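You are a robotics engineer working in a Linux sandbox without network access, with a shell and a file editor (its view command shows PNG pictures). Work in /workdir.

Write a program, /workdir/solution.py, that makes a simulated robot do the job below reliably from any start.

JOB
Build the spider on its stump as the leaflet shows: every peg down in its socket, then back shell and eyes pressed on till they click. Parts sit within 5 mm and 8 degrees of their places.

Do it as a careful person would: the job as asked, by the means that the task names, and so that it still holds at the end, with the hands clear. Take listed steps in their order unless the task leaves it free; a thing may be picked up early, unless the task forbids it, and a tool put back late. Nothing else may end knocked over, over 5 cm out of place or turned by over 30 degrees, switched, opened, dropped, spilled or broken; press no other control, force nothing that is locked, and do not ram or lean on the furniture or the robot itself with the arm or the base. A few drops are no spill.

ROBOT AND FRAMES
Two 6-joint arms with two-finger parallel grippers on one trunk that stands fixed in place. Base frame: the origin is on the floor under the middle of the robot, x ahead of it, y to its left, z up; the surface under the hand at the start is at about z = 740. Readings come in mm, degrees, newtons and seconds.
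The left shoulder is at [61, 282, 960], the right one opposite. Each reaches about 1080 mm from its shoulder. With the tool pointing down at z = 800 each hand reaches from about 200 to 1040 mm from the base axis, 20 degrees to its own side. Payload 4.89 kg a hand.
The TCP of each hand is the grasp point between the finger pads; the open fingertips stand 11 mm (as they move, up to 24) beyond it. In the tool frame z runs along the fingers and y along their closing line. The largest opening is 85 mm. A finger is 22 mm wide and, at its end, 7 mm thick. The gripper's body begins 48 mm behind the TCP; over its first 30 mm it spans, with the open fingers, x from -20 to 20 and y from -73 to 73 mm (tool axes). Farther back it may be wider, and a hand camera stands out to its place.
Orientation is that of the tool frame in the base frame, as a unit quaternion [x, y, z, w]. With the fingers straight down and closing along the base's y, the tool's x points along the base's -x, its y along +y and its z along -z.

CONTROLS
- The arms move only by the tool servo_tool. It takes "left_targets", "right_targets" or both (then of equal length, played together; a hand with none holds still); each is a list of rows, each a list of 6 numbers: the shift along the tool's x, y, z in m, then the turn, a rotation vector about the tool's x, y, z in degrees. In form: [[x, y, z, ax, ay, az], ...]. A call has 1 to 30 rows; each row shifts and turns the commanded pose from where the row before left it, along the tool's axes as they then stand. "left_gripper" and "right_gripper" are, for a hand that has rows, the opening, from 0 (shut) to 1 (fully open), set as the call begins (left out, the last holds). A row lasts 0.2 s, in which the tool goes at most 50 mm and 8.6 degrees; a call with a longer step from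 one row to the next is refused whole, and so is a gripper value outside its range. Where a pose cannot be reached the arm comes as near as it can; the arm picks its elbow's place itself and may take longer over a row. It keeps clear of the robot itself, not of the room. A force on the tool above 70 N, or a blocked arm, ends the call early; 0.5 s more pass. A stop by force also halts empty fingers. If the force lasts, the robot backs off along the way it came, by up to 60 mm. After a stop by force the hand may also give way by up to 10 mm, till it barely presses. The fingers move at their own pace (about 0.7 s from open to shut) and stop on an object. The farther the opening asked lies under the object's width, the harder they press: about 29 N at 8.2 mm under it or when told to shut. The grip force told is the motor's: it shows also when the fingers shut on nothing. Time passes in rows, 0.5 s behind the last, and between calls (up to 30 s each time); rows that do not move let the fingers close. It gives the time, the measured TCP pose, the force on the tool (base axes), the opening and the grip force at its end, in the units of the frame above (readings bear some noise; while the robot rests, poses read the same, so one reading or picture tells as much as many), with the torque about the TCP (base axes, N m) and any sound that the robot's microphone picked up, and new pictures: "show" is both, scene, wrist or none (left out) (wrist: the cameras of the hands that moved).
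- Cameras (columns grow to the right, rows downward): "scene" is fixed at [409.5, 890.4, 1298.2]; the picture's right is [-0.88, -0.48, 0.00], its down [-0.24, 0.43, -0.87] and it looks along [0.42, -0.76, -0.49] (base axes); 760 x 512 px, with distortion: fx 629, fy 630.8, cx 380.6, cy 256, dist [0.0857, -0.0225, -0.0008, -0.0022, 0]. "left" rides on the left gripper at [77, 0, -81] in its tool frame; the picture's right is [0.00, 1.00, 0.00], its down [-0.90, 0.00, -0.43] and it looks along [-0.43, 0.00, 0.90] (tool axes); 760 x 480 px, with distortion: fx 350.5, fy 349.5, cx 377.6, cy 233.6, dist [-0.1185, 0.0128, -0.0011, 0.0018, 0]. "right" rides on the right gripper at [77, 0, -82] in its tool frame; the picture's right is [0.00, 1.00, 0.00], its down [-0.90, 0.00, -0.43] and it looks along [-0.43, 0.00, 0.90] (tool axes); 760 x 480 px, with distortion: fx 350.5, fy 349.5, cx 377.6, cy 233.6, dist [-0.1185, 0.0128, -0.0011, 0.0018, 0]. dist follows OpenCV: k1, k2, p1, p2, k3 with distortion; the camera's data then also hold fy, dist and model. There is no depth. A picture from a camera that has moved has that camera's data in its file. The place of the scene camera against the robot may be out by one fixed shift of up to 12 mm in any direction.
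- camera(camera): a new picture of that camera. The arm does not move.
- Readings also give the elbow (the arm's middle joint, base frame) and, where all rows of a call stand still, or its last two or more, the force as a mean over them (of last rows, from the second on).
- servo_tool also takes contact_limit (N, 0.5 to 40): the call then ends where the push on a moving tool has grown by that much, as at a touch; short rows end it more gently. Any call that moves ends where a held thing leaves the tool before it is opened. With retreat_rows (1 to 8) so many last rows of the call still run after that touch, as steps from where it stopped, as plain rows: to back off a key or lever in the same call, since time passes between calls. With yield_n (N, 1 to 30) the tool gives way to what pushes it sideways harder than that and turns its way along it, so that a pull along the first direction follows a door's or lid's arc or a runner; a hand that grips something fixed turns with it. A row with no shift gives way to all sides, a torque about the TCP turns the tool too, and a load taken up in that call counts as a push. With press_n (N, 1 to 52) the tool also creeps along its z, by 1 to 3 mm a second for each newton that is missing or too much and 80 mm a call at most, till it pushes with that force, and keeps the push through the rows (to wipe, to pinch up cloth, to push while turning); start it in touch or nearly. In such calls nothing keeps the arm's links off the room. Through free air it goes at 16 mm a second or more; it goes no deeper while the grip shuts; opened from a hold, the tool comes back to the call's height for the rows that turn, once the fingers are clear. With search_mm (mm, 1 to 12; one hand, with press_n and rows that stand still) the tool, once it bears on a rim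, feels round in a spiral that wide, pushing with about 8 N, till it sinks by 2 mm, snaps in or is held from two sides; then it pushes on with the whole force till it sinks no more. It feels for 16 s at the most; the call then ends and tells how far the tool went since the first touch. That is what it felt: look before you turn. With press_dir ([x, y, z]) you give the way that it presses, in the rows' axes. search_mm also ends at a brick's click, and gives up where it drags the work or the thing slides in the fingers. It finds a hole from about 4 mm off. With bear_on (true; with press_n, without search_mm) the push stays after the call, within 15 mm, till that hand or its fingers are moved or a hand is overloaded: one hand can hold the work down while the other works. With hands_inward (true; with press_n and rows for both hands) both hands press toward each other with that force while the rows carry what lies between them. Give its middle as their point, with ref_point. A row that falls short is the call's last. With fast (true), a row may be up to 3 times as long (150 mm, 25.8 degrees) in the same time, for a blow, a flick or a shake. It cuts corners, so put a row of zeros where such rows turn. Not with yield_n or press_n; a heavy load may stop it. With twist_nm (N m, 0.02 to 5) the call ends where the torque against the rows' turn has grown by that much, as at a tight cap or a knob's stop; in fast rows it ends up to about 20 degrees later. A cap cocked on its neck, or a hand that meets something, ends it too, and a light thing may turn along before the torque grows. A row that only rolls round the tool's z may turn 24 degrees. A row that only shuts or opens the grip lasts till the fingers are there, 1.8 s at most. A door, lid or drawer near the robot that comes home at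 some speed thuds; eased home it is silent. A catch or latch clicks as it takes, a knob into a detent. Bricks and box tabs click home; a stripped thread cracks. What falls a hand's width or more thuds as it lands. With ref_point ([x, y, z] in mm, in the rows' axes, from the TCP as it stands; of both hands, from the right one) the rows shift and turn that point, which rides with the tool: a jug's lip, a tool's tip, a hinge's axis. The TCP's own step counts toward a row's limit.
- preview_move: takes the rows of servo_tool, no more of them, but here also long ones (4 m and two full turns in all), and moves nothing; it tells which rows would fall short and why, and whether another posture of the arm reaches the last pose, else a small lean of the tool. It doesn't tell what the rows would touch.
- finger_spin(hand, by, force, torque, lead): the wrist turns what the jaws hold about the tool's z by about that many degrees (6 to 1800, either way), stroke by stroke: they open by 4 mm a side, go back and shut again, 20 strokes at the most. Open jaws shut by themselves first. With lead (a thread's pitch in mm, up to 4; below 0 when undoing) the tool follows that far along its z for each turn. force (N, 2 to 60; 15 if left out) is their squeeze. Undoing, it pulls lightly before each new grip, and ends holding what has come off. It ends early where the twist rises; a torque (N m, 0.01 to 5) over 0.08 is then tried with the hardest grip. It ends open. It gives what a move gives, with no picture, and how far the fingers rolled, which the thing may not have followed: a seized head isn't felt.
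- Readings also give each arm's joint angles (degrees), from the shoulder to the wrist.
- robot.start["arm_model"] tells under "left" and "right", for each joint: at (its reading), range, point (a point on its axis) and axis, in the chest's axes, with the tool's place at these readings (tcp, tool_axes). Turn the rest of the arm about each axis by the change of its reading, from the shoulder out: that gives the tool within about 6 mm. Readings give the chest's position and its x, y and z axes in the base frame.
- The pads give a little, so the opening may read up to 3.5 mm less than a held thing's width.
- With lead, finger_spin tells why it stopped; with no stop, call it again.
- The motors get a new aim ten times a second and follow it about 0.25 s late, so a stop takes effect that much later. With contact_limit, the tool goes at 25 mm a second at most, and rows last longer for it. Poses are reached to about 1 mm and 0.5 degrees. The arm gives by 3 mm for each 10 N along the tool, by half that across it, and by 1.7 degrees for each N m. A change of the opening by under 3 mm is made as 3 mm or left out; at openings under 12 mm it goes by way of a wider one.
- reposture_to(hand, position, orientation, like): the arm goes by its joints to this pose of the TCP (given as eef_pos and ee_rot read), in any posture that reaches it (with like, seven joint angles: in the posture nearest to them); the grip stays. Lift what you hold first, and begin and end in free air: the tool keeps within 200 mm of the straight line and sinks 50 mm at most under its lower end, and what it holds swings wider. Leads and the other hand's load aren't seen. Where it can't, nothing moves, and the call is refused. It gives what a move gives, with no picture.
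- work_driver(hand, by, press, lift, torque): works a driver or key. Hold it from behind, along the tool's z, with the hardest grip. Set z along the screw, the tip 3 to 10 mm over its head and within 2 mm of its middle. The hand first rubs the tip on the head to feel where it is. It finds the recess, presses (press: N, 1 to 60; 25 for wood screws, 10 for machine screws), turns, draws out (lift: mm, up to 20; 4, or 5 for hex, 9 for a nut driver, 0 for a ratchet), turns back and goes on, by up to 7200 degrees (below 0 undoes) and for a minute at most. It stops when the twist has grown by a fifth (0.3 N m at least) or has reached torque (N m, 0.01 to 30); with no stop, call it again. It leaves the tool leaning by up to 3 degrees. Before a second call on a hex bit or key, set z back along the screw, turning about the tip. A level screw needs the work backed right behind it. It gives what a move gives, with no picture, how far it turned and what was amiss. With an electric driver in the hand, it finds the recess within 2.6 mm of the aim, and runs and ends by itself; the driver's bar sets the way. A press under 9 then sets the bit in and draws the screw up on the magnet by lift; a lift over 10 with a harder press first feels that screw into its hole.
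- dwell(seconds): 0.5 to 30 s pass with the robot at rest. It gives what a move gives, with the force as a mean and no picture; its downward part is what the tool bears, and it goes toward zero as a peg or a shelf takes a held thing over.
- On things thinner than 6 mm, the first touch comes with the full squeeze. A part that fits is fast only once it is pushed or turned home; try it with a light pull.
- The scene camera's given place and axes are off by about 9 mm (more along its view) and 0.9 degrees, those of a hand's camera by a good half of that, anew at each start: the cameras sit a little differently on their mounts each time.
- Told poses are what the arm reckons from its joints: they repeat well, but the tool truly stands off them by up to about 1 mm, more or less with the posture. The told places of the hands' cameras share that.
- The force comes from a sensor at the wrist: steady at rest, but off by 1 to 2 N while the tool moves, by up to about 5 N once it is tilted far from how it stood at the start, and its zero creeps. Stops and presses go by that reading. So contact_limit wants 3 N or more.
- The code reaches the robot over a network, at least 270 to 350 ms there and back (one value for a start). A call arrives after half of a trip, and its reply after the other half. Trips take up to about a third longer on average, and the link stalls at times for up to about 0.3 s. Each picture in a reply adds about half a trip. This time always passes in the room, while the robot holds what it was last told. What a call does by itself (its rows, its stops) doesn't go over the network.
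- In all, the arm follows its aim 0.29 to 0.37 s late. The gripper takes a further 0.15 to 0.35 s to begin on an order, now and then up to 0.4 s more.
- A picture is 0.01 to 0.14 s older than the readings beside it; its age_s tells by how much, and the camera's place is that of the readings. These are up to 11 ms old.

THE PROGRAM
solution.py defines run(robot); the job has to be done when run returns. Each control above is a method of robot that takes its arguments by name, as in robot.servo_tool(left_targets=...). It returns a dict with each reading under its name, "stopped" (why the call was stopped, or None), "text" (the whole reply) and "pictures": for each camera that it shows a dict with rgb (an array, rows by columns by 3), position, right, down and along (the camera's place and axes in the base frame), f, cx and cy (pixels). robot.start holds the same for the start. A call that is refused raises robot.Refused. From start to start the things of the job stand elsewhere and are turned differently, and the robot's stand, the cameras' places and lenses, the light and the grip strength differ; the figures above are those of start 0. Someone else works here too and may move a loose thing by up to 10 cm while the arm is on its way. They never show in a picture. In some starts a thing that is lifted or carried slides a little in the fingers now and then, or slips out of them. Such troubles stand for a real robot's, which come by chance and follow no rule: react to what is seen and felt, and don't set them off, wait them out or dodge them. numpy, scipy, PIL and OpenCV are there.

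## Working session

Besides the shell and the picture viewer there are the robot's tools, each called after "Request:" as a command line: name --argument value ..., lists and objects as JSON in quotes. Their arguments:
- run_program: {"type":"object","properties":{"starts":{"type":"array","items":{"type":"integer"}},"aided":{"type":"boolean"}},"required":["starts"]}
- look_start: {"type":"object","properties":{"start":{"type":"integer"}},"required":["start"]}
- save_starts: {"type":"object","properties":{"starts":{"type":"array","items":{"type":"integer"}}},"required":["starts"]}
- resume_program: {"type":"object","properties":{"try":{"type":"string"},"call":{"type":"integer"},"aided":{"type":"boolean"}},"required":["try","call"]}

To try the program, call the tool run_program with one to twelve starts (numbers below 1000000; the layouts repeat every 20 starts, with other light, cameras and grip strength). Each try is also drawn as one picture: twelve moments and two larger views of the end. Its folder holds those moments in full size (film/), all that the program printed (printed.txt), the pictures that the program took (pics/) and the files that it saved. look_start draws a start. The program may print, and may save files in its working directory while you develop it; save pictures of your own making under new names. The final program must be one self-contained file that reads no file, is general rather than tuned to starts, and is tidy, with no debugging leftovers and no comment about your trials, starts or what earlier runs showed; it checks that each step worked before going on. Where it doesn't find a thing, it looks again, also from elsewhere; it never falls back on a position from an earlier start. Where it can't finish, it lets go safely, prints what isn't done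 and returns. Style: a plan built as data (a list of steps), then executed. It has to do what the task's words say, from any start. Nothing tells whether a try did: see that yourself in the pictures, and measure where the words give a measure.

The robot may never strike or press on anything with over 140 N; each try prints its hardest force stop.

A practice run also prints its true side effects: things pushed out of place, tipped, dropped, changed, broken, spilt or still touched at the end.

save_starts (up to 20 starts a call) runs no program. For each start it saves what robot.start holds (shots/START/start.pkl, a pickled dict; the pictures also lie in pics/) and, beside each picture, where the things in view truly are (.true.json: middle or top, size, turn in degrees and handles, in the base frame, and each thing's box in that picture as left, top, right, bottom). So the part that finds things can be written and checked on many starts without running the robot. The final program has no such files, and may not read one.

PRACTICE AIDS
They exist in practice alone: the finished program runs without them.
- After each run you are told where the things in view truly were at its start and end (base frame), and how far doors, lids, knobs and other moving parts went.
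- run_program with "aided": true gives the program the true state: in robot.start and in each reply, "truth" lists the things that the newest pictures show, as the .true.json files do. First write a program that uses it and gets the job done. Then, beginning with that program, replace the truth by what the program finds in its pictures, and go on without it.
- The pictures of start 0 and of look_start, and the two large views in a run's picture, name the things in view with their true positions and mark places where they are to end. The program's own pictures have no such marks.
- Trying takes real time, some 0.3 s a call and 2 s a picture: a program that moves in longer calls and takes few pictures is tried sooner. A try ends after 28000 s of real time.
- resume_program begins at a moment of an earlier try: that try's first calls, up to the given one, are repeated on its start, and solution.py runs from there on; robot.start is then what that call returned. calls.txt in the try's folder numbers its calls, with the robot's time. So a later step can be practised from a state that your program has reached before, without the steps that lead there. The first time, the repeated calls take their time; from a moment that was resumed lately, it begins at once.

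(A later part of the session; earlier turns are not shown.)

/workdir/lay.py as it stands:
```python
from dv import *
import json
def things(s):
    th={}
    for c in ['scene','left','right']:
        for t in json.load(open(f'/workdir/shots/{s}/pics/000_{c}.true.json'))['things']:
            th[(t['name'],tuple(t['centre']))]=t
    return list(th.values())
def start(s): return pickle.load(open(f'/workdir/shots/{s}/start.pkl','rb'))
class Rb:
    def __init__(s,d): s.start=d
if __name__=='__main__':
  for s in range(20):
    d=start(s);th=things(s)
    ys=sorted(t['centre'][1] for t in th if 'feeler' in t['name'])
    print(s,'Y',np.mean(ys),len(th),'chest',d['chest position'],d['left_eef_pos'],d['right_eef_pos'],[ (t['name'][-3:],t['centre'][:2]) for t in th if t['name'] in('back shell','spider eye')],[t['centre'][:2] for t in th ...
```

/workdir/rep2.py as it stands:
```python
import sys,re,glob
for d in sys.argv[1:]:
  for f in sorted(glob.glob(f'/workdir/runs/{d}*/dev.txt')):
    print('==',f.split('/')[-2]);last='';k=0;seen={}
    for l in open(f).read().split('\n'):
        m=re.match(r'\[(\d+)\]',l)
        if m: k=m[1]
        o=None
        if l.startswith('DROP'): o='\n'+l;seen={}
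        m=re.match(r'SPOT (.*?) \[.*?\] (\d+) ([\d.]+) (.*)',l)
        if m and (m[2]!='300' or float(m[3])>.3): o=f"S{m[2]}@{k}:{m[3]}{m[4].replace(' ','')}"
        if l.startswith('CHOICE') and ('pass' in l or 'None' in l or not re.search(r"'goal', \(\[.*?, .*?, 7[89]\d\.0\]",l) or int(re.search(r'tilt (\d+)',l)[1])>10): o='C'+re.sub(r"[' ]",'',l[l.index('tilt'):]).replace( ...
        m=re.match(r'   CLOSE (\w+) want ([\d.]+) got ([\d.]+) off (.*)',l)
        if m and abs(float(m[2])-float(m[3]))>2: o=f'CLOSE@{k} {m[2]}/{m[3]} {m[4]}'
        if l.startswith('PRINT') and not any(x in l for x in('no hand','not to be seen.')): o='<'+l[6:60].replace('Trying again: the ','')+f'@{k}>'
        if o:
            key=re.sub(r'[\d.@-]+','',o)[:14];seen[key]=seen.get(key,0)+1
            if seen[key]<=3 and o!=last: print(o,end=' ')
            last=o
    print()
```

Request:
run_program --starts '[6,7,8,9,10,11]'

```text
start 6: the program ran to its end; ended at 2207 s after 776 calls; force stops 0; side effects: none; picture: runs/017_start6/film.png
truly, at the start (base frame, mm): long spider leg middle [832.0, 346.0, 783.0], turned 0.0 degrees; long spider leg middle [832.0, 436.0, 783.0], turned 0.0 degrees; long spider leg middle [832.0, -194.0, 783.0], turned 0.0 degrees; long spider leg middle [832.0, -284.0, 783.0], turned 0.0 degrees; short spider leg middle [823.0, 301.0, 779.0], turned 0.0 degrees; short spider leg middle [823.0, 391.0, 779.0], turned 0.0 degrees; short spider leg middle [823.0, -149.0, 779.0], turned 0.0 degrees; short spider leg middle [823.0, -239.0, 779.0], turned 0.0 degrees; spider feeler middle [803.0, 256.0, 775.0], turned 0.0 degrees; spider feeler middle [803.0, -104.0, 775.0], turned 0.0 degrees; spider abdomen middle [824.0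, 506.0, 794.0], turned 0.0 degrees; back shell middle [754.0, -418.0, 755.0], turned -90.0 degrees; spider eye middle [622.0, -254.0, 748.0], turned -163.0 degrees; spider eye middle [958.0, -212.0, 748.0], turned 13.0 degrees
truly, at the end (base frame, mm): long spider leg middle [886.0, 20.0, 783.0], turned -42.0 degrees; long spider leg middle [832.0, 436.0, 783.0], turned 0.0 degrees; long spider leg middle [832.0, -194.0, 783.0], turned 0.0 degrees; long spider leg middle [832.0, -284.0, 783.0], turned 0.0 degrees; short spider leg middle [804.0, 6.0, 779.0], turned -106.0 degrees; short spider leg middle [823.0, 396.0, 779.0], turned 6.0 degrees; short spider leg middle [823.0, -149.0, 779.0], turned 0.0 degrees; short spider leg middle [823.0, -239.0, 779.0], turned 0.0 degrees; spider feeler middle [803.0, 256.0, 775.0], turned 0.0 degrees; spider feeler middle [730.0, 95.0, 775.0], turned 174.0 degrees; spider abdomen middle [1171.0, 321.0, 760.0], turned -150.0 degrees; back shell middle [825.0, 76.0, 804.0], turned 67.0 degrees; spider eye middle [779.0, 88.0, 807.0], turned -82.0 degrees; spider eye middle [958.0, -212.0, 748.0], turned 13.0 degrees; spider leaflet middle [1115.0, -30.0, 873.0], turned -98.0 degrees; shipping label middle [765.0, -758.0, 815.0], turned -90.0 degrees
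Trying again: the abdomen has slipped out of the fingers.
Trying again: no hand can get at the abdomen.
Trying again: no hand can get at the abdomen.
Trying again: no hand can get at the abdomen.
Trying again: no hand can get at the abdomen.
GIVEN UP abdomen the tries are used up
Trying again: the long leg has slipped out of the fingers.
Trying again: the long leg would not go into its socket.
FITTED long leg
Trying again: the short leg has slipped out of the fingers.
FITTED short leg
Trying again: the feeler has slipped out of the fingers.
FITTED feeler
Trying again: the back shell has slipped out of the fingers.
FITTED back shell
Trying again: the eye has slipped out of the fingers.
FITTED eye

start 7: the program ran to its end; ended at 1866 s after 687 calls; force stops 0; side effects: none; picture: runs/017_start7/film.png
truly, at the start (base frame, mm): long spider leg middle [832.0, 346.0, 783.0], turned 0.0 degrees; long spider leg middle [832.0, 436.0, 783.0], turned 0.0 degrees; long spider leg middle [832.0, -194.0, 783.0], turned 0.0 degrees; long spider leg middle [832.0, -284.0, 783.0], turned 0.0 degrees; short spider leg middle [823.0, 301.0, 779.0], turned 0.0 degrees; short spider leg middle [823.0, 391.0, 779.0], turned 0.0 degrees; short spider leg middle [823.0, -149.0, 779.0], turned 0.0 degrees; short spider leg middle [823.0, -239.0, 779.0], turned 0.0 degrees; spider feeler middle [803.0, 256.0, 775.0], turned 0.0 degrees; spider feeler middle [803.0, -104.0, 775.0], turned 0.0 degrees; spider abdomen middle [824.0, 506.0, 794.0], turned 0.0 degrees; back shell middle [644.0, -152.0, 755.0], turned -36.0 degrees; spider eye middle [770.0, -410.0, 748.0], turned -171.0 degrees; spider eye middle [993.0, -254.0, 748.0], turned -142.0 degrees
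truly, at the end (base frame, mm): long spider leg middle [886.0, 20.0, 783.0], turned -42.0 degrees; long spider leg middle [832.0, 436.0, 783.0], turned 0.0 degrees; long spider leg middle [832.0, -194.0, 783.0], turned 0.0 degrees; long spider leg middle [832.0, -284.0, 783.0], turned 0.0 degrees; short spider leg middle [845.0, 5.0, 779.0], turned -74.0 degrees; short spider leg middle [823.0, 391.0, 779.0], turned 0.0 degrees; short spider leg middle [823.0, -149.0, 779.0], turned 0.0 degrees; short spider leg middle [823.0, -239.0, 779.0], turned 0.0 degrees; spider feeler middle [803.0, 256.0, 775.0], turned 0.0 degrees; spider feeler middle [730.0, 95.0, 775.0], turned 173.0 degrees; spider abdomen middle [891.0, 75.0, 792.0], turned 0.0 degrees; back shell middle [825.0, 76.0, 804.0], turned 161.0 degrees; spider eye middle [779.0, 88.0, 807.0], turned 17.0 degrees; spider eye middle [993.0, -254.0, 748.0], turned -142.0 degrees; spider leaflet middle [1044.0, 46.0, 873.0], turned -99.0 degrees; shipping label middle [765.0, -758.0, 815.0], turned -90.0 degrees
Trying again: the abdomen has slipped out of the fingers.
FITTED abdomen
Trying again: the long leg has slipped out of the fingers.
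Trying again: the long leg would not go into its socket.
Trying again: the long leg has slipped out of the fingers.
FITTED long leg
Trying again: the short leg has slipped out of the fingers.
FITTED short leg
Trying again: the feeler has slipped out of the fingers.
FITTED feeler
Trying again: the back shell has slipped out of the fingers.
FITTED back shell
Trying again: the eye has slipped out of the fingers.
FITTED eye

start 8: the program ran to its end; ended at 1570 s after 519 calls; force stops 0; side effects: none; picture: runs/017_start8/film.png
truly, at the start (base frame, mm): long spider leg middle [832.0, 296.0, 783.0], turned 0.0 degrees; long spider leg middle [832.0, 386.0, 783.0], turned 0.0 degrees; long spider leg middle [832.0, -244.0, 783.0], turned 0.0 degrees; long spider leg middle [832.0, -334.0, 783.0], turned 0.0 degrees; short spider leg middle [823.0, 251.0, 779.0], turned 0.0 degrees; short spider leg middle [823.0, 341.0, 779.0], turned 0.0 degrees; short spider leg middle [823.0, -199.0, 779.0], turned 0.0 degrees; short spider leg middle [823.0, -289.0, 779.0], turned 0.0 degrees; spider feeler middle [803.0, 206.0, 775.0], turned 0.0 degrees; spider feeler middle [803.0, -154.0, 775.0], turned 0.0 degrees; spider abdomen middle [824.0, 456.0, 794.0], turned 0.0 degrees; back shell middle [901.0, -505.0, 755.0], turned 135.0 degrees; spider eye middle [945.0, -365.0, 748.0], turned -104.0 degrees; spider eye middle [872.0, -162.0, 748.0], turned 160.0 degrees
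truly, at the end (base frame, mm): long spider leg middle [832.0, 296.0, 783.0], turned 0.0 degrees; long spider leg middle [964.0, 77.0, 745.0], turned -107.0 degrees; long spider leg middle [832.0, -244.0, 783.0], turned 0.0 degrees; long spider leg middle [832.0, -334.0, 783.0], turned 0.0 degrees; short spider leg middle [845.0, 96.0, 779.0], turned 74.0 degrees; short spider leg middle [823.0, 341.0, 779.0], turned 0.0 degrees; short spider leg middle [823.0, -199.0, 779.0], turned 0.0 degrees; short spider leg middle [823.0, -289.0, 779.0], turned 0.0 degrees; spider feeler middle [730.0, 6.0, 775.0], turned -174.0 degrees; spider feeler middle [803.0, -154.0, 775.0], turned 0.0 degrees; spider abdomen middle [596.0, -49.0, 758.0], turned 22.0 degrees; back shell middle [825.0, 26.0, 804.0], turned -161.0 degrees; spider eye middle [779.0, 38.0, 807.0], turned 49.0 degrees; spider eye middle [872.0, -162.0, 748.0], turned 160.0 degrees; spider leaflet middle [1081.0, -43.0, 873.0], turned -93.0 degrees
Trying again: the abdomen has slipped out of the fingers.
GIVEN UP abdomen the tries are used up
Trying again: the long leg has slipped out of the fingers.
Trying again: no hand can get at the long leg.
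Trying again: no hand can get at the long leg.
Trying again: no hand can get at the long leg.
Trying again: no hand can get at the long leg.
GIVEN UP long leg the tries are used up
Trying again: the short leg has slipped out of the fingers.
FITTED short leg
Trying again: the feeler has slipped out of the fingers.
FITTED feeler
Trying again: the back shell has slipped out of the fingers.
FITTED back shell
Trying again: the eye has slipped out of the fingers.
FITTED eye

start 9: the program ran to its end; ended at 1568 s after 537 calls; force stops 0; side effects: none; picture: runs/017_start9/film.png
truly, at the start (base frame, mm): long spider leg middle [832.0, 396.0, 783.0], turned 0.0 degrees; long spider leg middle [832.0, 486.0, 783.0], turned 0.0 degrees; long spider leg middle [832.0, -144.0, 783.0], turned 0.0 degrees; long spider leg middle [832.0, -234.0, 783.0], turned 0.0 degrees; short spider leg middle [823.0, 351.0, 779.0], turned 0.0 degrees; short spider leg middle [823.0, 441.0, 779.0], turned 0.0 degrees; short spider leg middle [823.0, -99.0, 779.0], turned 0.0 degrees; short spider leg middle [823.0, -189.0, 779.0], turned 0.0 degrees; spider feeler middle [803.0, 306.0, 775.0], turned 0.0 degrees; spider feeler middle [803.0, -54.0, 775.0], turned 0.0 degrees; spider abdomen middle [824.0, 556.0, 794.0], turned 0.0 degrees; back shell middle [924.0, -353.0, 755.0], turned -149.0 degrees; spider eye middle [752.0, -294.0, 748.0], turned -159.0 degrees; spider eye middle [644.0, -120.0, 748.0], turned -68.0 degrees
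truly, at the end (base frame, mm): long spider leg middle [585.0, 11.0, 745.0], turned 58.0 degrees; long spider leg middle [832.0, 486.0, 783.0], turned 0.0 degrees; long spider leg middle [832.0, -144.0, 783.0], turned 0.0 degrees; long spider leg middle [832.0, -234.0, 783.0], turned 0.0 degrees; short spider leg middle [815.0, 432.0, 744.0], turned -72.0 degrees; short spider leg middle [845.0, 55.0, 779.0], turned -74.0 degrees; short spider leg middle [823.0, -99.0, 779.0], turned 0.0 degrees; short spider leg middle [823.0, -189.0, 779.0], turned 0.0 degrees; spider feeler middle [803.0, 304.0, 775.0], turned -5.0 degrees; spider feeler middle [730.0, 146.0, 775.0], turned 173.0 degrees; spider abdomen middle [891.0, 126.0, 792.0], turned 0.0 degrees; back shell middle [825.0, 126.0, 804.0], turned -113.0 degrees; spider eye middle [752.0, -294.0, 748.0], turned -159.0 degrees; spider eye middle [779.0, 114.0, 807.0], turned 46.0 degrees; spider leaflet middle [1102.0, 88.0, 873.0], turned -72.0 degrees; shipping label middle [765.0, -708.0, 815.0], turned -90.0 degrees
Trying again: the abdomen has slipped out of the fingers.
FITTED abdomen
Trying again: the long leg has slipped out of the fingers.
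Trying again: no hand can get at the long leg.
GIVEN UP long leg the tries are used up
Trying again: the short leg has slipped out of the fingers.
FITTED short leg
Trying again: the feeler has slipped out of the fingers.
FITTED feeler
Trying again: the back shell has slipped out of the fingers.
FITTED back shell
Trying again: the eye has slipped out of the fingers.
FITTED eye

start 10: the program ran to its end; ended at 1738 s after 615 calls; force stops 0; side effects: none; picture: runs/017_start10/film.png
truly, at the start (base frame, mm): long spider leg middle [832.0, 296.0, 783.0], turned 0.0 degrees; long spider leg middle [832.0, 386.0, 783.0], turned 0.0 degrees; long spider leg middle [832.0, -244.0, 783.0], turned 0.0 degrees; long spider leg middle [832.0, -334.0, 783.0], turned 0.0 degrees; short spider leg middle [823.0, 251.0, 779.0], turned 0.0 degrees; short spider leg middle [823.0, 341.0, 779.0], turned 0.0 degrees; short spider leg middle [823.0, -199.0, 779.0], turned 0.0 degrees; short spider leg middle [823.0, -289.0, 779.0], turned 0.0 degrees; spider feeler middle [803.0, 206.0, 775.0], turned 0.0 degrees; spider feeler middle [803.0, -154.0, 775.0], turned 0.0 degrees; spider abdomen middle [824.0, 456.0, 794.0], turned 0.0 degrees; back shell middle [649.0, -58.0, 755.0], turned -97.0 degrees; spider eye middle [716.0, 20.0, 748.0], turned 87.0 degrees; spider eye middle [903.0, -113.0, 748.0], turned 120.0 degrees
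truly, at the end (base frame, mm): long spider leg middle [833.0, 296.0, 783.0], turned 1.0 degrees; long spider leg middle [821.0, 355.0, 745.0], turned -77.0 degrees; long spider leg middle [832.0, -243.0, 783.0], turned 1.0 degrees; long spider leg middle [764.0, 81.0, 783.0], turned 138.0 degrees; short spider leg middle [823.0, 254.0, 779.0], turned 4.0 degrees; short spider leg middle [845.0, 96.0, 779.0], turned 74.0 degrees; short spider leg middle [823.0, -199.0, 779.0], turned 0.0 degrees; short spider leg middle [823.0, -291.0, 779.0], turned -3.0 degrees; spider feeler middle [803.0, 206.0, 775.0], turned 1.0 degrees; spider feeler middle [730.0, 45.0, 775.0], turned 174.0 degrees; spider abdomen middle [891.0, 25.0, 793.0], turned 0.0 degrees; back shell middle [825.0, 26.0, 804.0], turned -83.0 degrees; spider eye middle [779.0, 13.0, 807.0], turned 93.0 degrees; spider eye middle [903.0, -113.0, 748.0], turned 120.0 degrees; spider leaflet middle [1090.0, 90.0, 873.0], turned -90.0 degrees
Trying again: the eye has slipped out of the fingers.
Trying again: the abdomen has slipped out of the fingers.
FITTED abdomen
Trying again: the long leg has slipped out of the fingers.
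FITTED long leg
Trying again: the short leg has slipped out of the fingers.
FITTED short leg
Trying again: the feeler has slipped out of the fingers.
FITTED feeler
Trying again: the back shell has slipped out of the fingers.
FITTED back shell
Trying again: the eye has slipped out of the fingers.
Trying again: the eye has slipped out of the fingers.
FITTED eye

start 11: the program ran to its end; ended at 1659 s after 609 calls; force stops 0; side effects: none; picture: runs/017_start11/film.png
truly, at the start (base frame, mm): long spider leg middle [832.0, 346.0, 783.0], turned 0.0 degrees; long spider leg middle [832.0, 436.0, 783.0], turned 0.0 degrees; long spider leg middle [832.0, -194.0, 783.0], turned 0.0 degrees; long spider leg middle [832.0, -284.0, 783.0], turned 0.0 degrees; short spider leg middle [823.0, 301.0, 779.0], turned 0.0 degrees; short spider leg middle [823.0, 391.0, 779.0], turned 0.0 degrees; short spider leg middle [823.0, -149.0, 779.0], turned 0.0 degrees; short spider leg middle [823.0, -239.0, 779.0], turned 0.0 degrees; spider feeler middle [803.0, 256.0, 775.0], turned 0.0 degrees; spider feeler middle [803.0, -104.0, 775.0], turned 0.0 degrees; spider abdomen middle [824.0, 506.0, 794.0], turned 0.0 degrees; back shell middle [717.0, 6.0, 755.0], turned -78.0 degrees; spider eye middle [1015.0, -336.0, 748.0], turned 165.0 degrees; spider eye middle [929.0, -227.0, 748.0], turned 26.0 degrees
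truly, at the end (base frame, mm): long spider leg middle [766.0, 18.0, 783.0], turned -134.0 degrees; long spider leg middle [832.0, 436.0, 783.0], turned 0.0 degrees; long spider leg middle [832.0, -194.0, 783.0], turned 0.0 degrees; long spider leg middle [832.0, -284.0, 783.0], turned 0.0 degrees; short spider leg middle [805.0, 146.0, 779.0], turned 106.0 degrees; short spider leg middle [824.0, 391.0, 779.0], turned -1.0 degrees; short spider leg middle [823.0, -149.0, 779.0], turned 0.0 degrees; short spider leg middle [823.0, -239.0, 779.0], turned 0.0 degrees; spider feeler middle [730.0, 57.0, 775.0], turned -176.0 degrees; spider feeler middle [803.0, -104.0, 775.0], turned 0.0 degrees; spider abdomen middle [923.0, 60.0, 760.0], turned -64.0 degrees; back shell middle [825.0, 76.0, 804.0], turned -82.0 degrees; spider eye middle [1015.0, -336.0, 748.0], turned 165.0 degrees; spider eye middle [779.0, 63.0, 807.0], turned -151.0 degrees; spider leaflet middle [1115.0, 136.0, 873.0], turned -80.0 degrees; shipping label middle [765.0, -758.0, 815.0], turned -90.0 degrees
Trying again: the abdomen has slipped out of the fingers.
Trying again: the abdomen could not be taken.
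Trying again: the abdomen could not be taken.
Trying again: the abdomen could not be taken.
Trying again: the abdomen could not be taken.
GIVEN UP abdomen the tries are used up
Trying again: the long leg has slipped out of the fingers.
FITTED long leg
Trying again: the short leg has slipped out of the fingers.
FITTED short leg
Trying again: the feeler has slipped out of the fingers.
FITTED feeler
Trying again: the back shell has slipped out of the fingers.
FITTED back shell
Trying again: the eye has slipped out of the fingers.
FITTED eye
```

```bash
cd /workdir && python3 rep2.py 017 | cut -c1-700; for f in runs/017*/dev.txt; do echo $f; grep -E "OFFSET|PRESS|press<|push<" $f | grep -E "OFFSET|PRESS|!" | cut -c1-230; done | cut -c1-230 | head -50
```

```text
== 017_start10
Ctilt0 1.59(left,14.9,lean,0,goal,([580.0,10.0,740.0],0),)2 <eye has slipped out of the fingers.@25> S300@29:0.82([555.1,49.3,747.9],88) S190@33:0.82([554.9,49.4,748.2],92) 
DROP abdomen 0.54 [850.68, 221.0, 918.8] <abdomen has slipped out of the finge@35> S300@39:0.89([857.9,185.8,759.5],147) S190@39:0.9([857.9,185.8,759.5],147) Ctilt147 12.88(left,10.0,lean,160,goal,([590.0,5.0,963.0],88),pass)1 <FITTED abdomen@47> 
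DROP long leg 0.16 [822.83, -266.78, 922.22] <long leg has slipped out of the fing@49> S300@53:0.97([926.4,-263.9,745.6],88) S190@55:0.92([926.2,-263.6,745.9],89) Ctilt89 23.0(right,10.8,lean,90,goal,False,)2 S300@61:0.97([622.8,168.5,746.5],89) Ctilt88 11.0(right,19.0,lean,90,goal,([576.0,-7.0,929.0],46),pass)1 <FITTED long leg@92> 
DROP short leg 0.15 [832.53, 302.79, 921.8] <short leg has slipped out of the fin@94> S300@98:0.91([845.5,394.2,747.4],87) S190@102:0.9([845.4,394.0,746.9],88) Ctilt88 28.25(left,8.0,lean,90,goal,False,)1 S300@108:0.93([559.6,-127.5,746.1],88) Ctilt88 10.8(right,19.0,lean,90,goal,([579.0,-4.0,931.0],46),pass)1 <FITTED short leg@121> 
DROP feeler 0.27 [791.31, -102.06, 922.13] <feeler has slipped out of the finger@123> S300@127:0.59([804.9,-136.6,746.5],87) S190@129:0.58([805.5,-136.7,745.0],90) Ctilt90 15.46(right,8.0,lean,90,goal,([558.0,-0.0,935.0],46),pass)2 <FITTED feeler@137> 
DROP back shell 0.61 [754.62, -8.06, 906.63] <back shell has slipped out of the fi@139> S300@143:0.63([588.8,-96.0,759.0],8) S190@147:0.79([592.3,-96.8,759.9],1) <FITTED back shell@150> Ctilt90 7.32(left,14.9,lean,60,goal,([590.0,0.0,743.0],22),)16 <eye has slipped out of the fingers.@152> S300@156:0.75([531.4,95.1,747.4],133) Ctilt90 7.31(left,14.9,lean,60,goal,([590.0,0.0,743.0],22),)17 Ctilt0 2.1(left,14.9,lean,0,goal,([779.0,13.0,800.0],0),)7 
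DROP eye 0.87 [750.05, 10.81, 906.44] <eye has slipped out of the fingers.@164> S300@168:0.86([631.8,5.0,743.8],176) S190@172:0.89([632.0,4.9,749.3],1) Ctilt0 2.1(left,14.9,lean,0,goal,([779.0,13.0,800.0],0),)7 <FITTED eye@175> 
== 017_start11
Ctilt0 0.67(left,25.6,lean,0,goal,([590.0,0.0,740.0],0),)2 
DROP abdomen 0.84 [869.0, 143.97, 918.71] <abdomen has slipped out of the finge@27> S300@31:0.87([938.1,57.3,761.4],56) S190@32:0.84([938.1,57.4,761.7],54) Ctilt54 21.07(left,45.5,lean,62,goal,False,)1 CLOSE@33 45.5/40.9 [-0.26, -0.12, -0.44, 0.11, -0.3, -0.06] Ctilt55 26.09(left,45.5,lean,62,goal,False,)1 CLOSE@35 45.5/41.2 [-0.1, 0.06, 0.11, -0.02, -0.17, 0.05] Ctilt55 31.12(left,45.5,lean,62,goal,False,)0 CLOSE@37 45.5/40.3 [-0.65, -0.31, -0.27, 0.07, 0.18, 0.01] <abdomen could not be taken.@42> <abdomen could not be taken.@52> <abdomen could not be taken.@62> <GIVEN UP abdomen the tries are used up@72> 
DROP long leg 0.18 [818.32, 277.82, 921.37] <long leg has slipped out of the fing@74> S300@78:0.97([708.7,365.3,746.2],88) S190@82:0.91([708.9,364.8,746.3],89) Ctilt89 22.23(left,19.0,lean,90,goal,False,)1 S300@88:0.97([578.4,-110.5,746.1],88) Ctilt88 11.19(right,19.0,lean,90,goal,([576.0,-7.0,929.0],46),pass)1 <FITTED long leg@103> 
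DROP short leg 0.25 [821.33, 262.07, 921.67] <short leg has slipped out of the fin@105> S300@109:0.92([696.7,103.9,747.5],88) S190@113:0.95([697.3,103.3,746.9],88) Ctilt88 11.42(right,19.0,lean,90,goal,([579.0,-4.0,931.0],46),pass)2 <FITTED short leg@121> 
DROP feeler 0.21 [795.55, 212.72, 921.78] <feeler has slipped out of the finger@123> S300@134:0.75([555.8,293.5,747.0],88) S190@138:0.8([555.9,293.8,745.9],88) Ctilt88 14.57(left,19.0,lean,90,goal,([583.0,2.0,934.0],45),pass)1 <FITTED feeler@146> 
DROP back shell 0.42 [693.41, 33.47, 905.87] <back shell has slipped out of the fi@148> S300@152:0.91([694.8,-18.6,752.7],131) S190@156:0.92([694.6,-18.7,752.7],131) Ctilt131 12.03(left,52.0,lean,135,goal,([590.0,11.0,941.0],68),pass)9 <FITTED back shell@162> 
DROP eye 0.67 [820.42, -21.9, 905.15] <eye has slipped out of the fingers.@164> S300@168:0.92([818.5,-22.3,748.8],3) S190@172:0.81([818.6,-22.8,748.7],1) <FITTED eye@175> 
== 017_start6

DROP abdomen 0.18 [826.55, 429.09, 918.62] <abdomen has slipped out of the finge@25> S300@33:0.85([1166.7,319.6,760.3],15) S190@33:0.85([1166.7,319.5,760.3],15) Ctilt15 infNone1 S300@37:0.39([1184.4,536.9,760.8],143) Ctilt170 infNone0 Ctilt17 infNone0 <GIVEN UP abdomen the tries are used up@54> 
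DROP long leg 0.15 [816.15, 299.41, 922.0] <long leg has slipped out of the fing@56> S300@60:0.95([836.2,333.7,746.1],88) S190@60:0.95([836.2,333.7,746.1],88) Ctilt88 15.42(left,10.8,lean,90,goal,([527.0,-6.0,941.0],50),pass)2 <long leg would not go into its socke@86> S300@90:0.97([579.3,47.9,746.5],89) Ctilt88 11.31(right,19.0,lean,90,goal,([572.0,-4.0,932.0],46),pass)1 <FITTED long leg@102> 
DROP short leg 0.66 [811.5, 107.9, 921.85] <short leg has slipped out of the fin@104> S300@108:0.95([743.2,177.6,746.0],88) S190@112:0.95([743.5,177.3,746.3],88) Ctilt88 12.74(left,19.0,lean,90,goal,([579.0,4.0,931.0],46),pass)2 <FITTED short leg@143> 
DROP feeler 0.41 [774.56, -17.08, 922.17] <feeler has slipped out of the finger@145> S300@149:0.68([744.8,-152.0,743.5],126) S190@153:0.67([744.7,-152.3,743.6],126) Ctilt126 12.81(left,8.0,lean,121,goal,([560.0,7.0,951.0],60),pass)6 <FITTED feeler@167> 
DROP back shell 1.04 [834.27, 76.37, 850.25] <back shell has slipped out of the fi@169> S300@173:0.81([858.3,140.6,781.2],14) S190@177:0.97([864.0,135.2,750.8],166) Ctilt166 13.53(left,52.0,lean,165,goal,([590.0,14.0,946.0],90),pass)10 CLOSE@178 52.0/48.3 [-0.17, -0.16, -1.57, -0.01, -0.19, -0.19] Ctilt166 15.17(left,52.0,lean,165,goal,([590.0,15.0,943.0],90),pass)12 CLOSE@180 52.0/47.9 [-0.35, 0.06, -1.09, -0.36, -0.04, 0.05] Ctilt166 18.46(left,52.0,lean,165,goal,([590.0,14.0,946.0],90),pass)11 CLOSE@182 52.0/49.7 [-0.14, 0.28, -0.48, 0.11, 0.02, 0.03] <FITTED back shell@187> Ctilt0 2.09(right,14.9,lean,0,goal,([778.0,89.0,800.0],0),)6 
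DROP eye 0.11 [643.17, -209.58, 906.52] <eye has slipped out of the fingers.@189> S300@193:0.86([642.0,-209.0,749.4],5) S190@197:0.88([641.9,-209.2,749.4],1) Ctilt0 2.1(left,14.9,lean,0,goal,([778.0,89.0,800.0],0),)6 <FITTED eye@200> 
== 017_start7

DROP abdomen 0.47 [829.54, 300.81, 917.79] <abdomen has slipped out of the finge@25> S300@29:0.85([892.9,304.7,762.0],100) S190@29:0.85([892.9,304.7,762.0],99) Ctilt99 19.57(left,45.5,lean,79,goal,([621.0,-26.0,928.0],36),pass)1 CLOSE@30 45.5/42.8 [-0.76, 0.67, -0.16, -0.11, -0.0, -0.09] <FITTED abdomen@38> 
DROP long leg 0.69 [847.54, 136.02, 921.89] <long leg has slipped out of the fing@40> S300@44:0.97([744.7,192.1,746.1],88) S190@48:0.92([744.8,192.1,745.8],88) Ctilt88 17.16(left,10.8,lean,90,goal,([527.0,-6.0,941.0],50),pass)2 <long leg would not go into its socke@74> S300@78:0.99([556.5,-25.4,745.5],88) Ctilt88 15.92(left,19.0,lean,90,goal,([569.0,0.0,935.0],50),pass)1 Ctilt88 16.16(left,8.0,lean,90,goal,([524.0,-14.0,950.0],50),pass)1 <long leg has slipped out of the fing@93> <FITTED long leg@115> 
DROP short leg 1.02 [844.78, 5.96, 850.64] <short leg has slipped out of the fin@117> S300@121:0.94([870.4,-67.9,745.7],89) S190@124:0.94([870.8,-67.8,745.5],88) Ctilt88 21.55(right,10.8,lean,90,goal,([538.0,6.0,942.0],50),pass)2 <FITTED short leg@132> 
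DROP feeler 0.91 [729.26, 71.07, 921.81] <feeler has slipped out of the finger@134> S300@138:0.71([573.2,138.6,746.1],87) S190@142:0.75([573.4,138.9,745.5],89) Ctilt89 15.44(right,19.0,lean,90,goal,([583.0,-2.0,934.0],45),pass)1 <FITTED feeler@150> 
DROP back shell 0.94 [812.69, 61.16, 906.91] <back shell has slipped out of the fi@152> S300@156:0.89([782.3,-20.6,751.9],131) S190@160:0.91([782.3,-20.6,752.2],131) Ctilt131 11.81(left,52.0,lean,135,goal,([590.0,11.0,941.0],68),pass)9 <FITTED back shell@166> Ctilt0 2.08(right,14.9,lean,0,goal,([779.0,88.0,800.0],0),)3 
DROP eye 0.58 [775.54, -121.04, 906.69] <eye has slipped out of the fingers.@168> S300@172:0.89([775.0,-122.1,785.8],177) S190@176:0.89([774.8,-122.0,791.9],1) Ctilt1 3.06(right,14.9,lean,0,goal,([779.0,88.0,800.0],0),)5 <FITTED eye@179> 
== 017_start8

DROP abdomen 0.8 [866.48, 114.13, 919.1] <abdomen has slipped out of the finge@26> S300@30:0.79([771.3,138.5,759.1],44) S190@34:0.82([771.6,138.2,759.4],44) Ctilt44 22.97(left,45.5,lean,30,goal,False,)1 S300@40:0.8([595.5,-4.9,759.4],43) Ctilt44 20.33(left,45.5,lean,45,goal,False,)1 Ctilt44 20.35(left,45.5,lean,45,goal,False,)0 <GIVEN UP abdomen the tries are used up@74> 
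DROP long leg 0.99 [863.48, -0.8, 920.91] <long leg has slipped out of the fing@76> S300@80:0.91([936.6,97.7,745.7],88) S190@80:0.91([936.6,97.7,745.7],88) Ctilt88 infNone1 S300@83:0.9([937.6,100.1,745.3],88) Ctilt88 infNone0 Ctilt88 infNone0 <GIVEN UP long leg the tries are used up@98> 
DROP short leg 0.23 [834.47, 213.54, 921.83] <short leg has slipped out of the fin@100> S300@104:0.91([962.1,143.5,747.7],100) S190@106:0.87([962.3,143.8,747.3],101) Ctilt101 14.12(left,6.0,lean,90,goal,([533.0,-17.0,953.0],47),pass)2 <FITTED short leg@114> 
DROP feeler 0.46 [770.19, 110.71, 921.93] <feeler has slipped out of the finger@116> S300@120:0.6([724.0,132.0,745.3],88) S190@123:0.62([724.3,132.0,745.5],87) Ctilt87 15.63(left,19.0,lean,90,goal,([583.0,2.0,934.0],45),pass)1 <FITTED feeler@134> 
DROP back shell 0.85 [837.63, -63.39, 906.42] <back shell has slipped out of the fi@136> S300@140:0.81([840.1,-69.1,763.0],8) S190@144:0.76([840.0,-69.1,763.4],8) <FITTED back shell@147> 
DROP eye 0.85 [805.81, -25.91, 906.85] <eye has slipped out of the fingers.@149> S300@153:0.88([720.8,-135.0,747.9],87) S190@157:0.82([721.2,-134.8,748.1],86) Ctilt90 9.71(left,14.9,lean,75,goal,([590.0,0.0,743.0],22),)15 S300@164:0.71([588.0,-4.4,747.7],85) Ctilt90 7.31(left,14.9,lean,60,goal,([590.0,0.0,743.0],22),)13 <FITTED eye@173> 
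== 017_start9

DROP abdomen 1.09 [905.99, 125.41, 836.59] <abdomen has slipped out of the finge@24> S300@31:0.37([939.7,186.9,762.0],124) S190@33:0.73([934.9,189.1,762.5],94) Ctilt94 22.76(left,45.5,lean,105,goal,False,)1 CLOSE@34 45.5/41.2 [-0.1, -0.32, -0.3, -0.08, 0.06, 0.2] Ctilt94 22.81(left,19.0,lean,90,goal,False,)0 S300@41:0.86([589.5,2.4,762.3],97) Ctilt97 22.36(right,45.5,lean,90,goal,([556.0,23.0,929.0],42),pass)2 <FITTED abdomen@53> 
DROP long leg 0.25 [816.19, 341.01, 922.39] <long leg has slipped out of the fing@55> S300@59:0.95([845.5,321.5,745.7],89) S190@59:0.95([845.6,321.5,745.7],89) Ctilt89 infNone1 S300@63:0.93([845.7,321.6,745.9],88) Ctilt89 25.25(left,8.0,lean,90,goal,False,)0 Ctilt88 22.9(left,10.8,lean,90,goal,False,)1 Ctilt89 22.32(left,19.0,lean,90,goal,False,)1 <GIVEN UP long leg the tries are used up@98> 
DROP short leg 0.47 [827.78, 263.21, 922.44] <short leg has slipped out of the fin@100> S300@104:0.88([807.4,245.2,746.0],89) S190@106:0.9([807.3,245.3,746.3],88) Ctilt88 14.79(left,8.0,lean,90,goal,([545.0,18.0,918.0],50),pass)2 <FITTED short leg@114> 
DROP feeler 0.84 [733.75, 112.85, 921.62] <feeler has slipped out of the finger@116> S300@120:0.71([672.5,111.9,745.4],89) S190@124:0.66([672.6,111.8,745.6],89) Ctilt89 22.27(left,19.0,lean,90,goal,False,)1 S300@130:0.7([580.1,19.6,746.6],100) Ctilt101 10.55(left,8.0,lean,111,goal,([620.0,-5.0,929.0],58),pass)8 <FITTED feeler@143> 
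DROP back shell 0.66 [845.2, -44.49, 905.56] <back shell has slipped out of the fi@145> S300@149:0.69([847.6,-43.1,759.9],2) S190@153:0.72([846.7,-42.2,759.9],0) <FITTED back shell@156> 
DROP eye 0.34 [689.26, -41.49, 906.36] <eye has slipped out of the fingers.@158> S300@162:0.64([688.1,-43.3,749.4],7) S190@166:0.81([688.4,-42.7,748.6],1) <FITTED eye@169> 
runs/017_start10/dev.txt
OFFSET 1.24 2.4
   ! call 503 1428.4 press<press ['stopped in row 8 (left hand): the force on the tool changed by as much as w'] [823.6, 27.0, 835.1] [1.4, 0.6, 0.9] 25.5
   ! call 504 1431.8 push<press ['the left tool went since the first touch: [1.4, -0.6, -5.7]', 'stopped in row 3 (left hand): it sank and bears again, or is held from two sides; the commanded pose is now the measured one'] [825.0
   ! call 515 1450.1 push<press ['heard: snap'] [825.1, 26.1, 828.0] [-5.6, 3.6, 25.1] 25.5
PRESS back shell True
OFFSET 1.3 3.6
   ! call 592 1698.9 press<press ['stopped in row 8 (left hand): the force on the tool changed by as much as w'] [776.4, 12.1, 831.2] [1.4, -0.2, 1.0] 14.8
   ! call 593 1706.8 push<press ['the left tool went since the first touch: [2.0, 1.6, -5.8]', 'stopped in row 3 (left hand): it sank and bears again, or is held from two sides; the commanded pose is now the measured one'] [778.4,
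   ! call 596 1711.7 push<press ['heard: snap'] [778.4, 13.9, 824.2] [-3.2, 3.1, 16.5] 14.8
PRESS eye True
runs/017_start11/dev.txt
OFFSET 1.43 2.47
   ! call 541 1484.0 press<press ['stopped in row 8 (left hand): the force on the tool changed by as much as w'] [824.4, 75.4, 833.0] [0.7, -0.8, 0.5] 25.5
   ! call 542 1491.0 push<press ['the left tool went since the first touch: [1.6, -0.6, -4.6]', 'stopped in row 3 (left hand): it sank and bears again, or is held from two sides; the commanded pose is now the measured one'] [826.2
   ! call 547 1499.3 push<press ['heard: snap'] [825.6, 74.6, 826.9] [-7.4, 2.2, 21.6] 25.5
PRESS back shell True
OFFSET 1.08 5.76
   ! call 588 1618.8 press<press ['stopped in row 9 (left hand): the force on the tool changed by as much as w'] [779.4, 61.4, 830.8] [0.0, -0.1, 1.7] 14.8
   ! call 589 1628.4 push<press ['the left tool went since the first touch: [-0.3, -0.3, -4.4]', 'stopped in row 3 (left hand): it sank and bears again, or is held from two sides; the commanded pose is now the measured one'] [779.
   ! call 592 1633.4 push<press ['heard: snap'] [779.0, 61.1, 825.1] [-4.9, 2.2, 16.3] 14.8
PRESS eye True
runs/017_start6/dev.txt
OFFSET 1.65 1.95
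   ! call 705 2023.9 press<press ['stopped in row 7 (left hand): the force on the tool changed by as much as w'] [823.5, 79.1, 834.7] [-0.8, 0.2, 0.6] 25.5
   ! call 706 2028.4 push<press ['the left tool went since the first touch: [0.6, -1.6, -5.8]', 'stopped in row 3 (left hand): it sank and bears again, or is held from two sides; the commanded pose is now the measured one'] [824.0
   ! call 713 2040.6 push<press ['heard: snap'] [824.1, 77.6, 827.6] [-6.3, 2.1, 21.9] 25.5
PRESS back shell True
OFFSET 1.78 0.22
   ! call 755 2163.5 press<press ['stopped in row 9 (left hand): the force on the tool changed by as much as w'] [779.8, 90.5, 831.4] [-0.4, -0.4, 0.5] 14.7
   ! call 756 2173.8 push<press ['the left tool went since the first touch: [-0.8, 0.1, -4.8]', 'stopped in row 3 (left hand): it sank and bears again, or is held from two sides; the commanded pose is now the measured one'] [779.0
   ! call 759 2178.9 push<press ['heard: snap'] [778.8, 90.7, 825.3] [-8.7, 1.9, 16.8] 14.7
PRESS eye True
runs/017_start7/dev.txt
OFFSET 1.12 0.79
   ! call 615 1690.9 press<press ['stopped in row 9 (left hand): the force on the tool changed by as much as w'] [825.7, 77.3, 834.2] [0.1, -0.5, -0.4] 25.6
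   ! call 616 1698.0 push<press ['the left tool went since the first touch: [0.1, -1.3, 0.2]', 'stopped in row 3 (left hand): it sank and bears again, or is held from two sides; the commanded pose is now the measured one'] [825.6,
   ! call 624 1711.4 push<press ['heard: snap'] [825.2, 76.3, 828.0] [-6.1, 3.4, 20.6] 25.6
PRESS back shell True
OFFSET 1.22 0.34
   ! call 665 1825.9 press<press ['stopped in row 8 (right hand): the force on the tool changed by as much as '] [780.5, 88.6, 833.6] [0.9, 0.0, -1.0] 14.8
   ! call 666 1831.1 push<press ['the right tool went since the first touch: [-2.0, -0.6, -5.2]', 'stopped in row 3 (right hand): it sank and bears again, or is held from two sides; the commanded pose is now the measured one'] [77
   ! call 667 1832.6 push<press ['heard: snap'] [778.9, 88.3, 827.0] [-2.0, -2.2, 11.0] 14.8
PRESS eye True
runs/017_start8/dev.txt
OFFSET 1.24 0.48
   ! call 411 1250.1 press<press ['stopped in row 8 (right hand): the force on the tool changed by as much as '] [825.0, 25.5, 833.9] [-0.6, -1.1, 0.6] 25.6
   ! call 412 1259.2 push<press ['the right tool went since the first touch: [-0.9, -1.1, -4.6]', 'stopped in row 3 (right hand): it sank and bears again, or is held from two sides; the commanded pose is now the measured one'] [82
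   ! call 417 1267.3 push<press ['heard: snap'] [824.3, 25.2, 827.8] [-1.6, -1.0, 20.5] 25.6
PRESS back shell True
```

```bash
cd /workdir && cat t20.py dv.py sv.py | cut -c1-220; grep -nE "CHOICE|SPOT|PRINT|CLOSE" runs/017_start9/dev.txt | sed -n '/long leg/p' | cut -c1-200
```

```text
from lay import *
import main,sys
def truthpose(t):
    off={'long spider leg':52.3,'short spider leg':43.3,'spider feeler':23.3,'spider abdomen':34.2}.get(t['name'],0)
    return np.array([t['centre'][0]-off,t['centre'][1]])
NM={'long spider leg':LONG_LEG,'short spider leg':SHORT_LEG,'spider feeler':FEELER,'spider abdomen':ABDOMEN,'back shell':SHELL,'spider eye':EYE}
if __name__=='__main__':
  ims=[]
  for s in map(int,sys.argv[2:]):
    l=load(f'{sys.argv[1]}_start{s}');d=start(s%20);b=Bench(Rb(d));th=things(s%20)
    views=[view(l,k) for k,e in enumerate(l) if 'calib' not in e['who']][:8]
    b.stump=l[-1]['stump'] if l[-1]['stump'] is not None else [e['stump'] for e in l if e['stump'] is not None][-1];b.stump=Part(STUMP,b.stump);b.fixtures=[b.stump]
    _s=main.search;_f=main.fit_pose;rec=[]
    def S(*a,**k):
        r=_s(*a,**k);rec.clear();rec.extend([[x[0]] for x in r]);return r
    def F(*a,**k):
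        r=_f(*a,**k);e=[x for x in rec if len(x)==1][0];e+=[r.support,r.pose];return r
    main.search=S;main.fit_pose=F;t=time.time();print('start',s)
    for kind in KIT:
        if kind is ABDOMEN: b.map_floor(views)
        find_parts(b,views,kind);T=[truthpose(t) for t in th if NM.get(t['name']) is kind]
        print('  ',kind.name[:6],len(b.of_kind(kind)),' '.join(f"{'' if (e:=min(norm(p[:2,3]-x) for x in T))<6 else 'X'}{a:.2f}/{c:.2f}({e:.0f})" for a,c,p in sorted(rec,key=lambda r:-r[0]*r[1])[max(KIT[kind]-2,0):KIT[ki
    main.search=_s;main.fit_pose=_f;print('  ',round(time.time()-t,1))
    im=np.zeros((71,141,3),np.uint8)
    for P,c in((b.bare,(120,170,200)),(b.clutter,(0,0,255)),(b.cloud(),(255,0,0))):
        im[(np.rint((1200-P[:,0])/10)).astype(int),(np.rint((700-P[:,1])/10)).astype(int)]=c
    ims.append(cv2.resize(im,None,fx=3,fy=3,interpolation=cv2.INTER_NEAREST))
  sheet(ims,3)
from main import *
import os,pickle,time,glob
np.set_printoptions(precision=2,suppress=True,linewidth=200)
KINDS={k.name:k for k in (LONG_LEG,SHORT_LEG,FEELER,ABDOMEN,SHELL,EYE)};KINDS['stump']=STUMP
class H:
    def __init__(s,m=np.eye(4)): s.mount=m
def load(run):
    f=glob.glob(f'/workdir/runs/{run}*/log.pkl')[0]
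    log=pickle.load(open(f,'rb'))
    for h in('left','right'):
        fs=sorted(glob.glob(f[:-7]+f'pics/*_{h}.png'),key=lambda n:int(n.split('/')[-1].split('_')[0]))
        for e,n in zip([e for e in log if e['hand']==h],fs): e['file']=n
    for k,e in enumerate(log):
        if os.path.exists(f[:-7]+f'v{k}.png'): e['file']=f[:-7]+f'v{k}.png'
    return log
def lastmount(log,hand): return [e['mount'] for e in log if e['hand']==hand][-1]
def view(log,k,mount=None):
    e=log[k];p=dict(e['pic']);p['rgb']=cv2.imread(e['file'])[:,:,::-1]
    v=View(p,H(lastmount(log,e['hand']) if mount is None else mount),e['w']);v.tag=k;return v
def draw(view,items,centre=None,size=(240,240),k=3,bodies=(),label='',wire=()):
    if centre is None: c=np.array([380,240])
    else: c=view.pixels(np.array(centre,float))
    x0=int(np.clip(c[0]-size[0]/2,0,760-size[0]));y0=int(np.clip(c[1]-size[1]/2,0,480-size[1]))
    im=np.clip(view.lens['rgb'][y0:y0+size[1],x0:x0+size[0],::-1]*1.0,0,255)
    im=(255*(im/255)**0.8).astype(np.uint8)
    im=cv2.resize(im,None,fx=k,fy=k,interpolation=cv2.INTER_CUBIC)
    for model,pose in items:
        P,N,T=outline(view,model.pieces,pose,bodies)
        for q in view.pixels(apply(pose,P)):
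            cv2.circle(im,tuple(np.rint((((q-[x0,y0])+.5)*k-.5)*16).astype(int)),14 if k>1 else 8,(0,255,0),-1,cv2.LINE_AA,4)
    for pieces,pose in wire:
        for p in pieces:
            w=apply(pose,p.points)
            if apply(inv(view.pose),w)[:,2].min()<5: continue
            q=((view.pixels(w)-[x0,y0]+.5)*k-.5).astype(np.int32)
            cv2.polylines(im,[cv2.convexHull(q)],True,(255,255,0),1)
    im=im[::-1,::-1].copy();cv2.putText(im,label,(3,14),0,.5,(255,0,255),1,cv2.LINE_AA);return im
def sheet(ims,n,f='/workdir/tmp/z.jpg'):
    ims=list(ims)
    while len(ims)%n: ims.append(ims[0]*0)
    cv2.imwrite(f,np.vstack([np.hstack(ims[i:i+n]) for i in range(0,len(ims),n)]),[1,88])
from dv import *
import sys
# sv.py run kind k1 k2 ... : draws the best fit of that kind in each picture
log=load(sys.argv[1]);K=KINDS[sys.argv[2]];ims=[]
for k in map(int,sys.argv[3:]):
    e=log[k];v=view(log,k);fs=[f for f in e['fits'] if f[0]==K.name];f=max(fs,key=lambda f:f[3]) if fs else None
    P=f[2] if f else None
    if f and 'examine' in f[4] and e['part'] is None:
        pf=[x for x in e['fits'] if x[0]=='pads'][0]
        if pf[3]>.5: P=pf[2]@inv(pf[1])@P
    side=f and 'examine' in f[4] and e['part'] is None
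    ims.append(draw(v,[(K,P)] if f else [],apply(P,K.cloud.mean(0) if side else K.hold*.4) if f else None,(225,225),2,label=f"{k} {e['who'][:22]} {f[3] if f else 0:.2f}"))
sheet(ims,4)
118:CHOICE long leg [819.56, 396.55, 815.76] tilt 1 cost 2.16 ('left', 10.8, 'lean', 8, 'goal', ([803.0, 146.0, 782.0], 0), '') 1
127:PRINT Trying again: the long leg has slipped out of the fingers.
132:SPOT long leg [816.19, 341.01, 760.0] 300 0.95 ([845.5, 321.5, 745.7], 89)
133:SPOT long leg [849.11, 343.59, 744.98] 190 0.95 ([845.6, 321.5, 745.7], 89)
134:CHOICE long leg [845.57, 321.51, 745.66] tilt 89 cost inf None 1
135:PRINT Trying again: no hand can get at the long leg.
140:SPOT long leg [845.57, 321.51, 760.0] 300 0.93 ([845.7, 321.6, 745.9], 88)
145:SPOT long leg [849.2, 343.7, 745.11] 190 0.9 ([845.6, 321.7, 746.0], 89)
146:CHOICE long leg [845.63, 321.65, 745.97] tilt 89 cost 25.25 ('left', 8.0, 'lean', 90, 'goal', False, '') 0
157:SPOT long leg [569.36, -8.54, 760.0] 300 0.78 ([568.5, -11.3, 746.3], 87)
162:SPOT long leg [589.22, -2.85, 745.26] 190 0.87 ([568.4, -10.6, 746.3], 88)
163:CHOICE long leg [568.37, -10.59, 746.32] tilt 88 cost 22.9 ('left', 10.8, 'lean', 90, 'goal', False, '') 1
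174:SPOT long leg [604.37, -18.23, 760.0] 300 0.81 ([602.4, -20.1, 746.2], 89)
179:SPOT long leg [588.81, -2.34, 745.57] 190 0.91 ([602.5, -19.7, 746.0], 89)
180:CHOICE long leg [602.51, -19.7, 745.97] tilt 89 cost 22.32 ('left', 19.0, 'lean', 90, 'goal', False, '') 1
188:SPOT long leg [602.51, -19.7, 760.0] 300 0.85 ([655.0, -50.1, 746.0], 89)
193:SPOT long leg [641.52, -32.25, 745.41] 190 0.91 ([655.3, -49.5, 745.6], 89)
194:CHOICE long leg [655.29, -49.51, 745.6] tilt 89 cost 22.77 ('left', 10.8, 'lean', 90, 'goal', False, '') 1
201:PRINT GIVEN UP long leg the tries are used up
```

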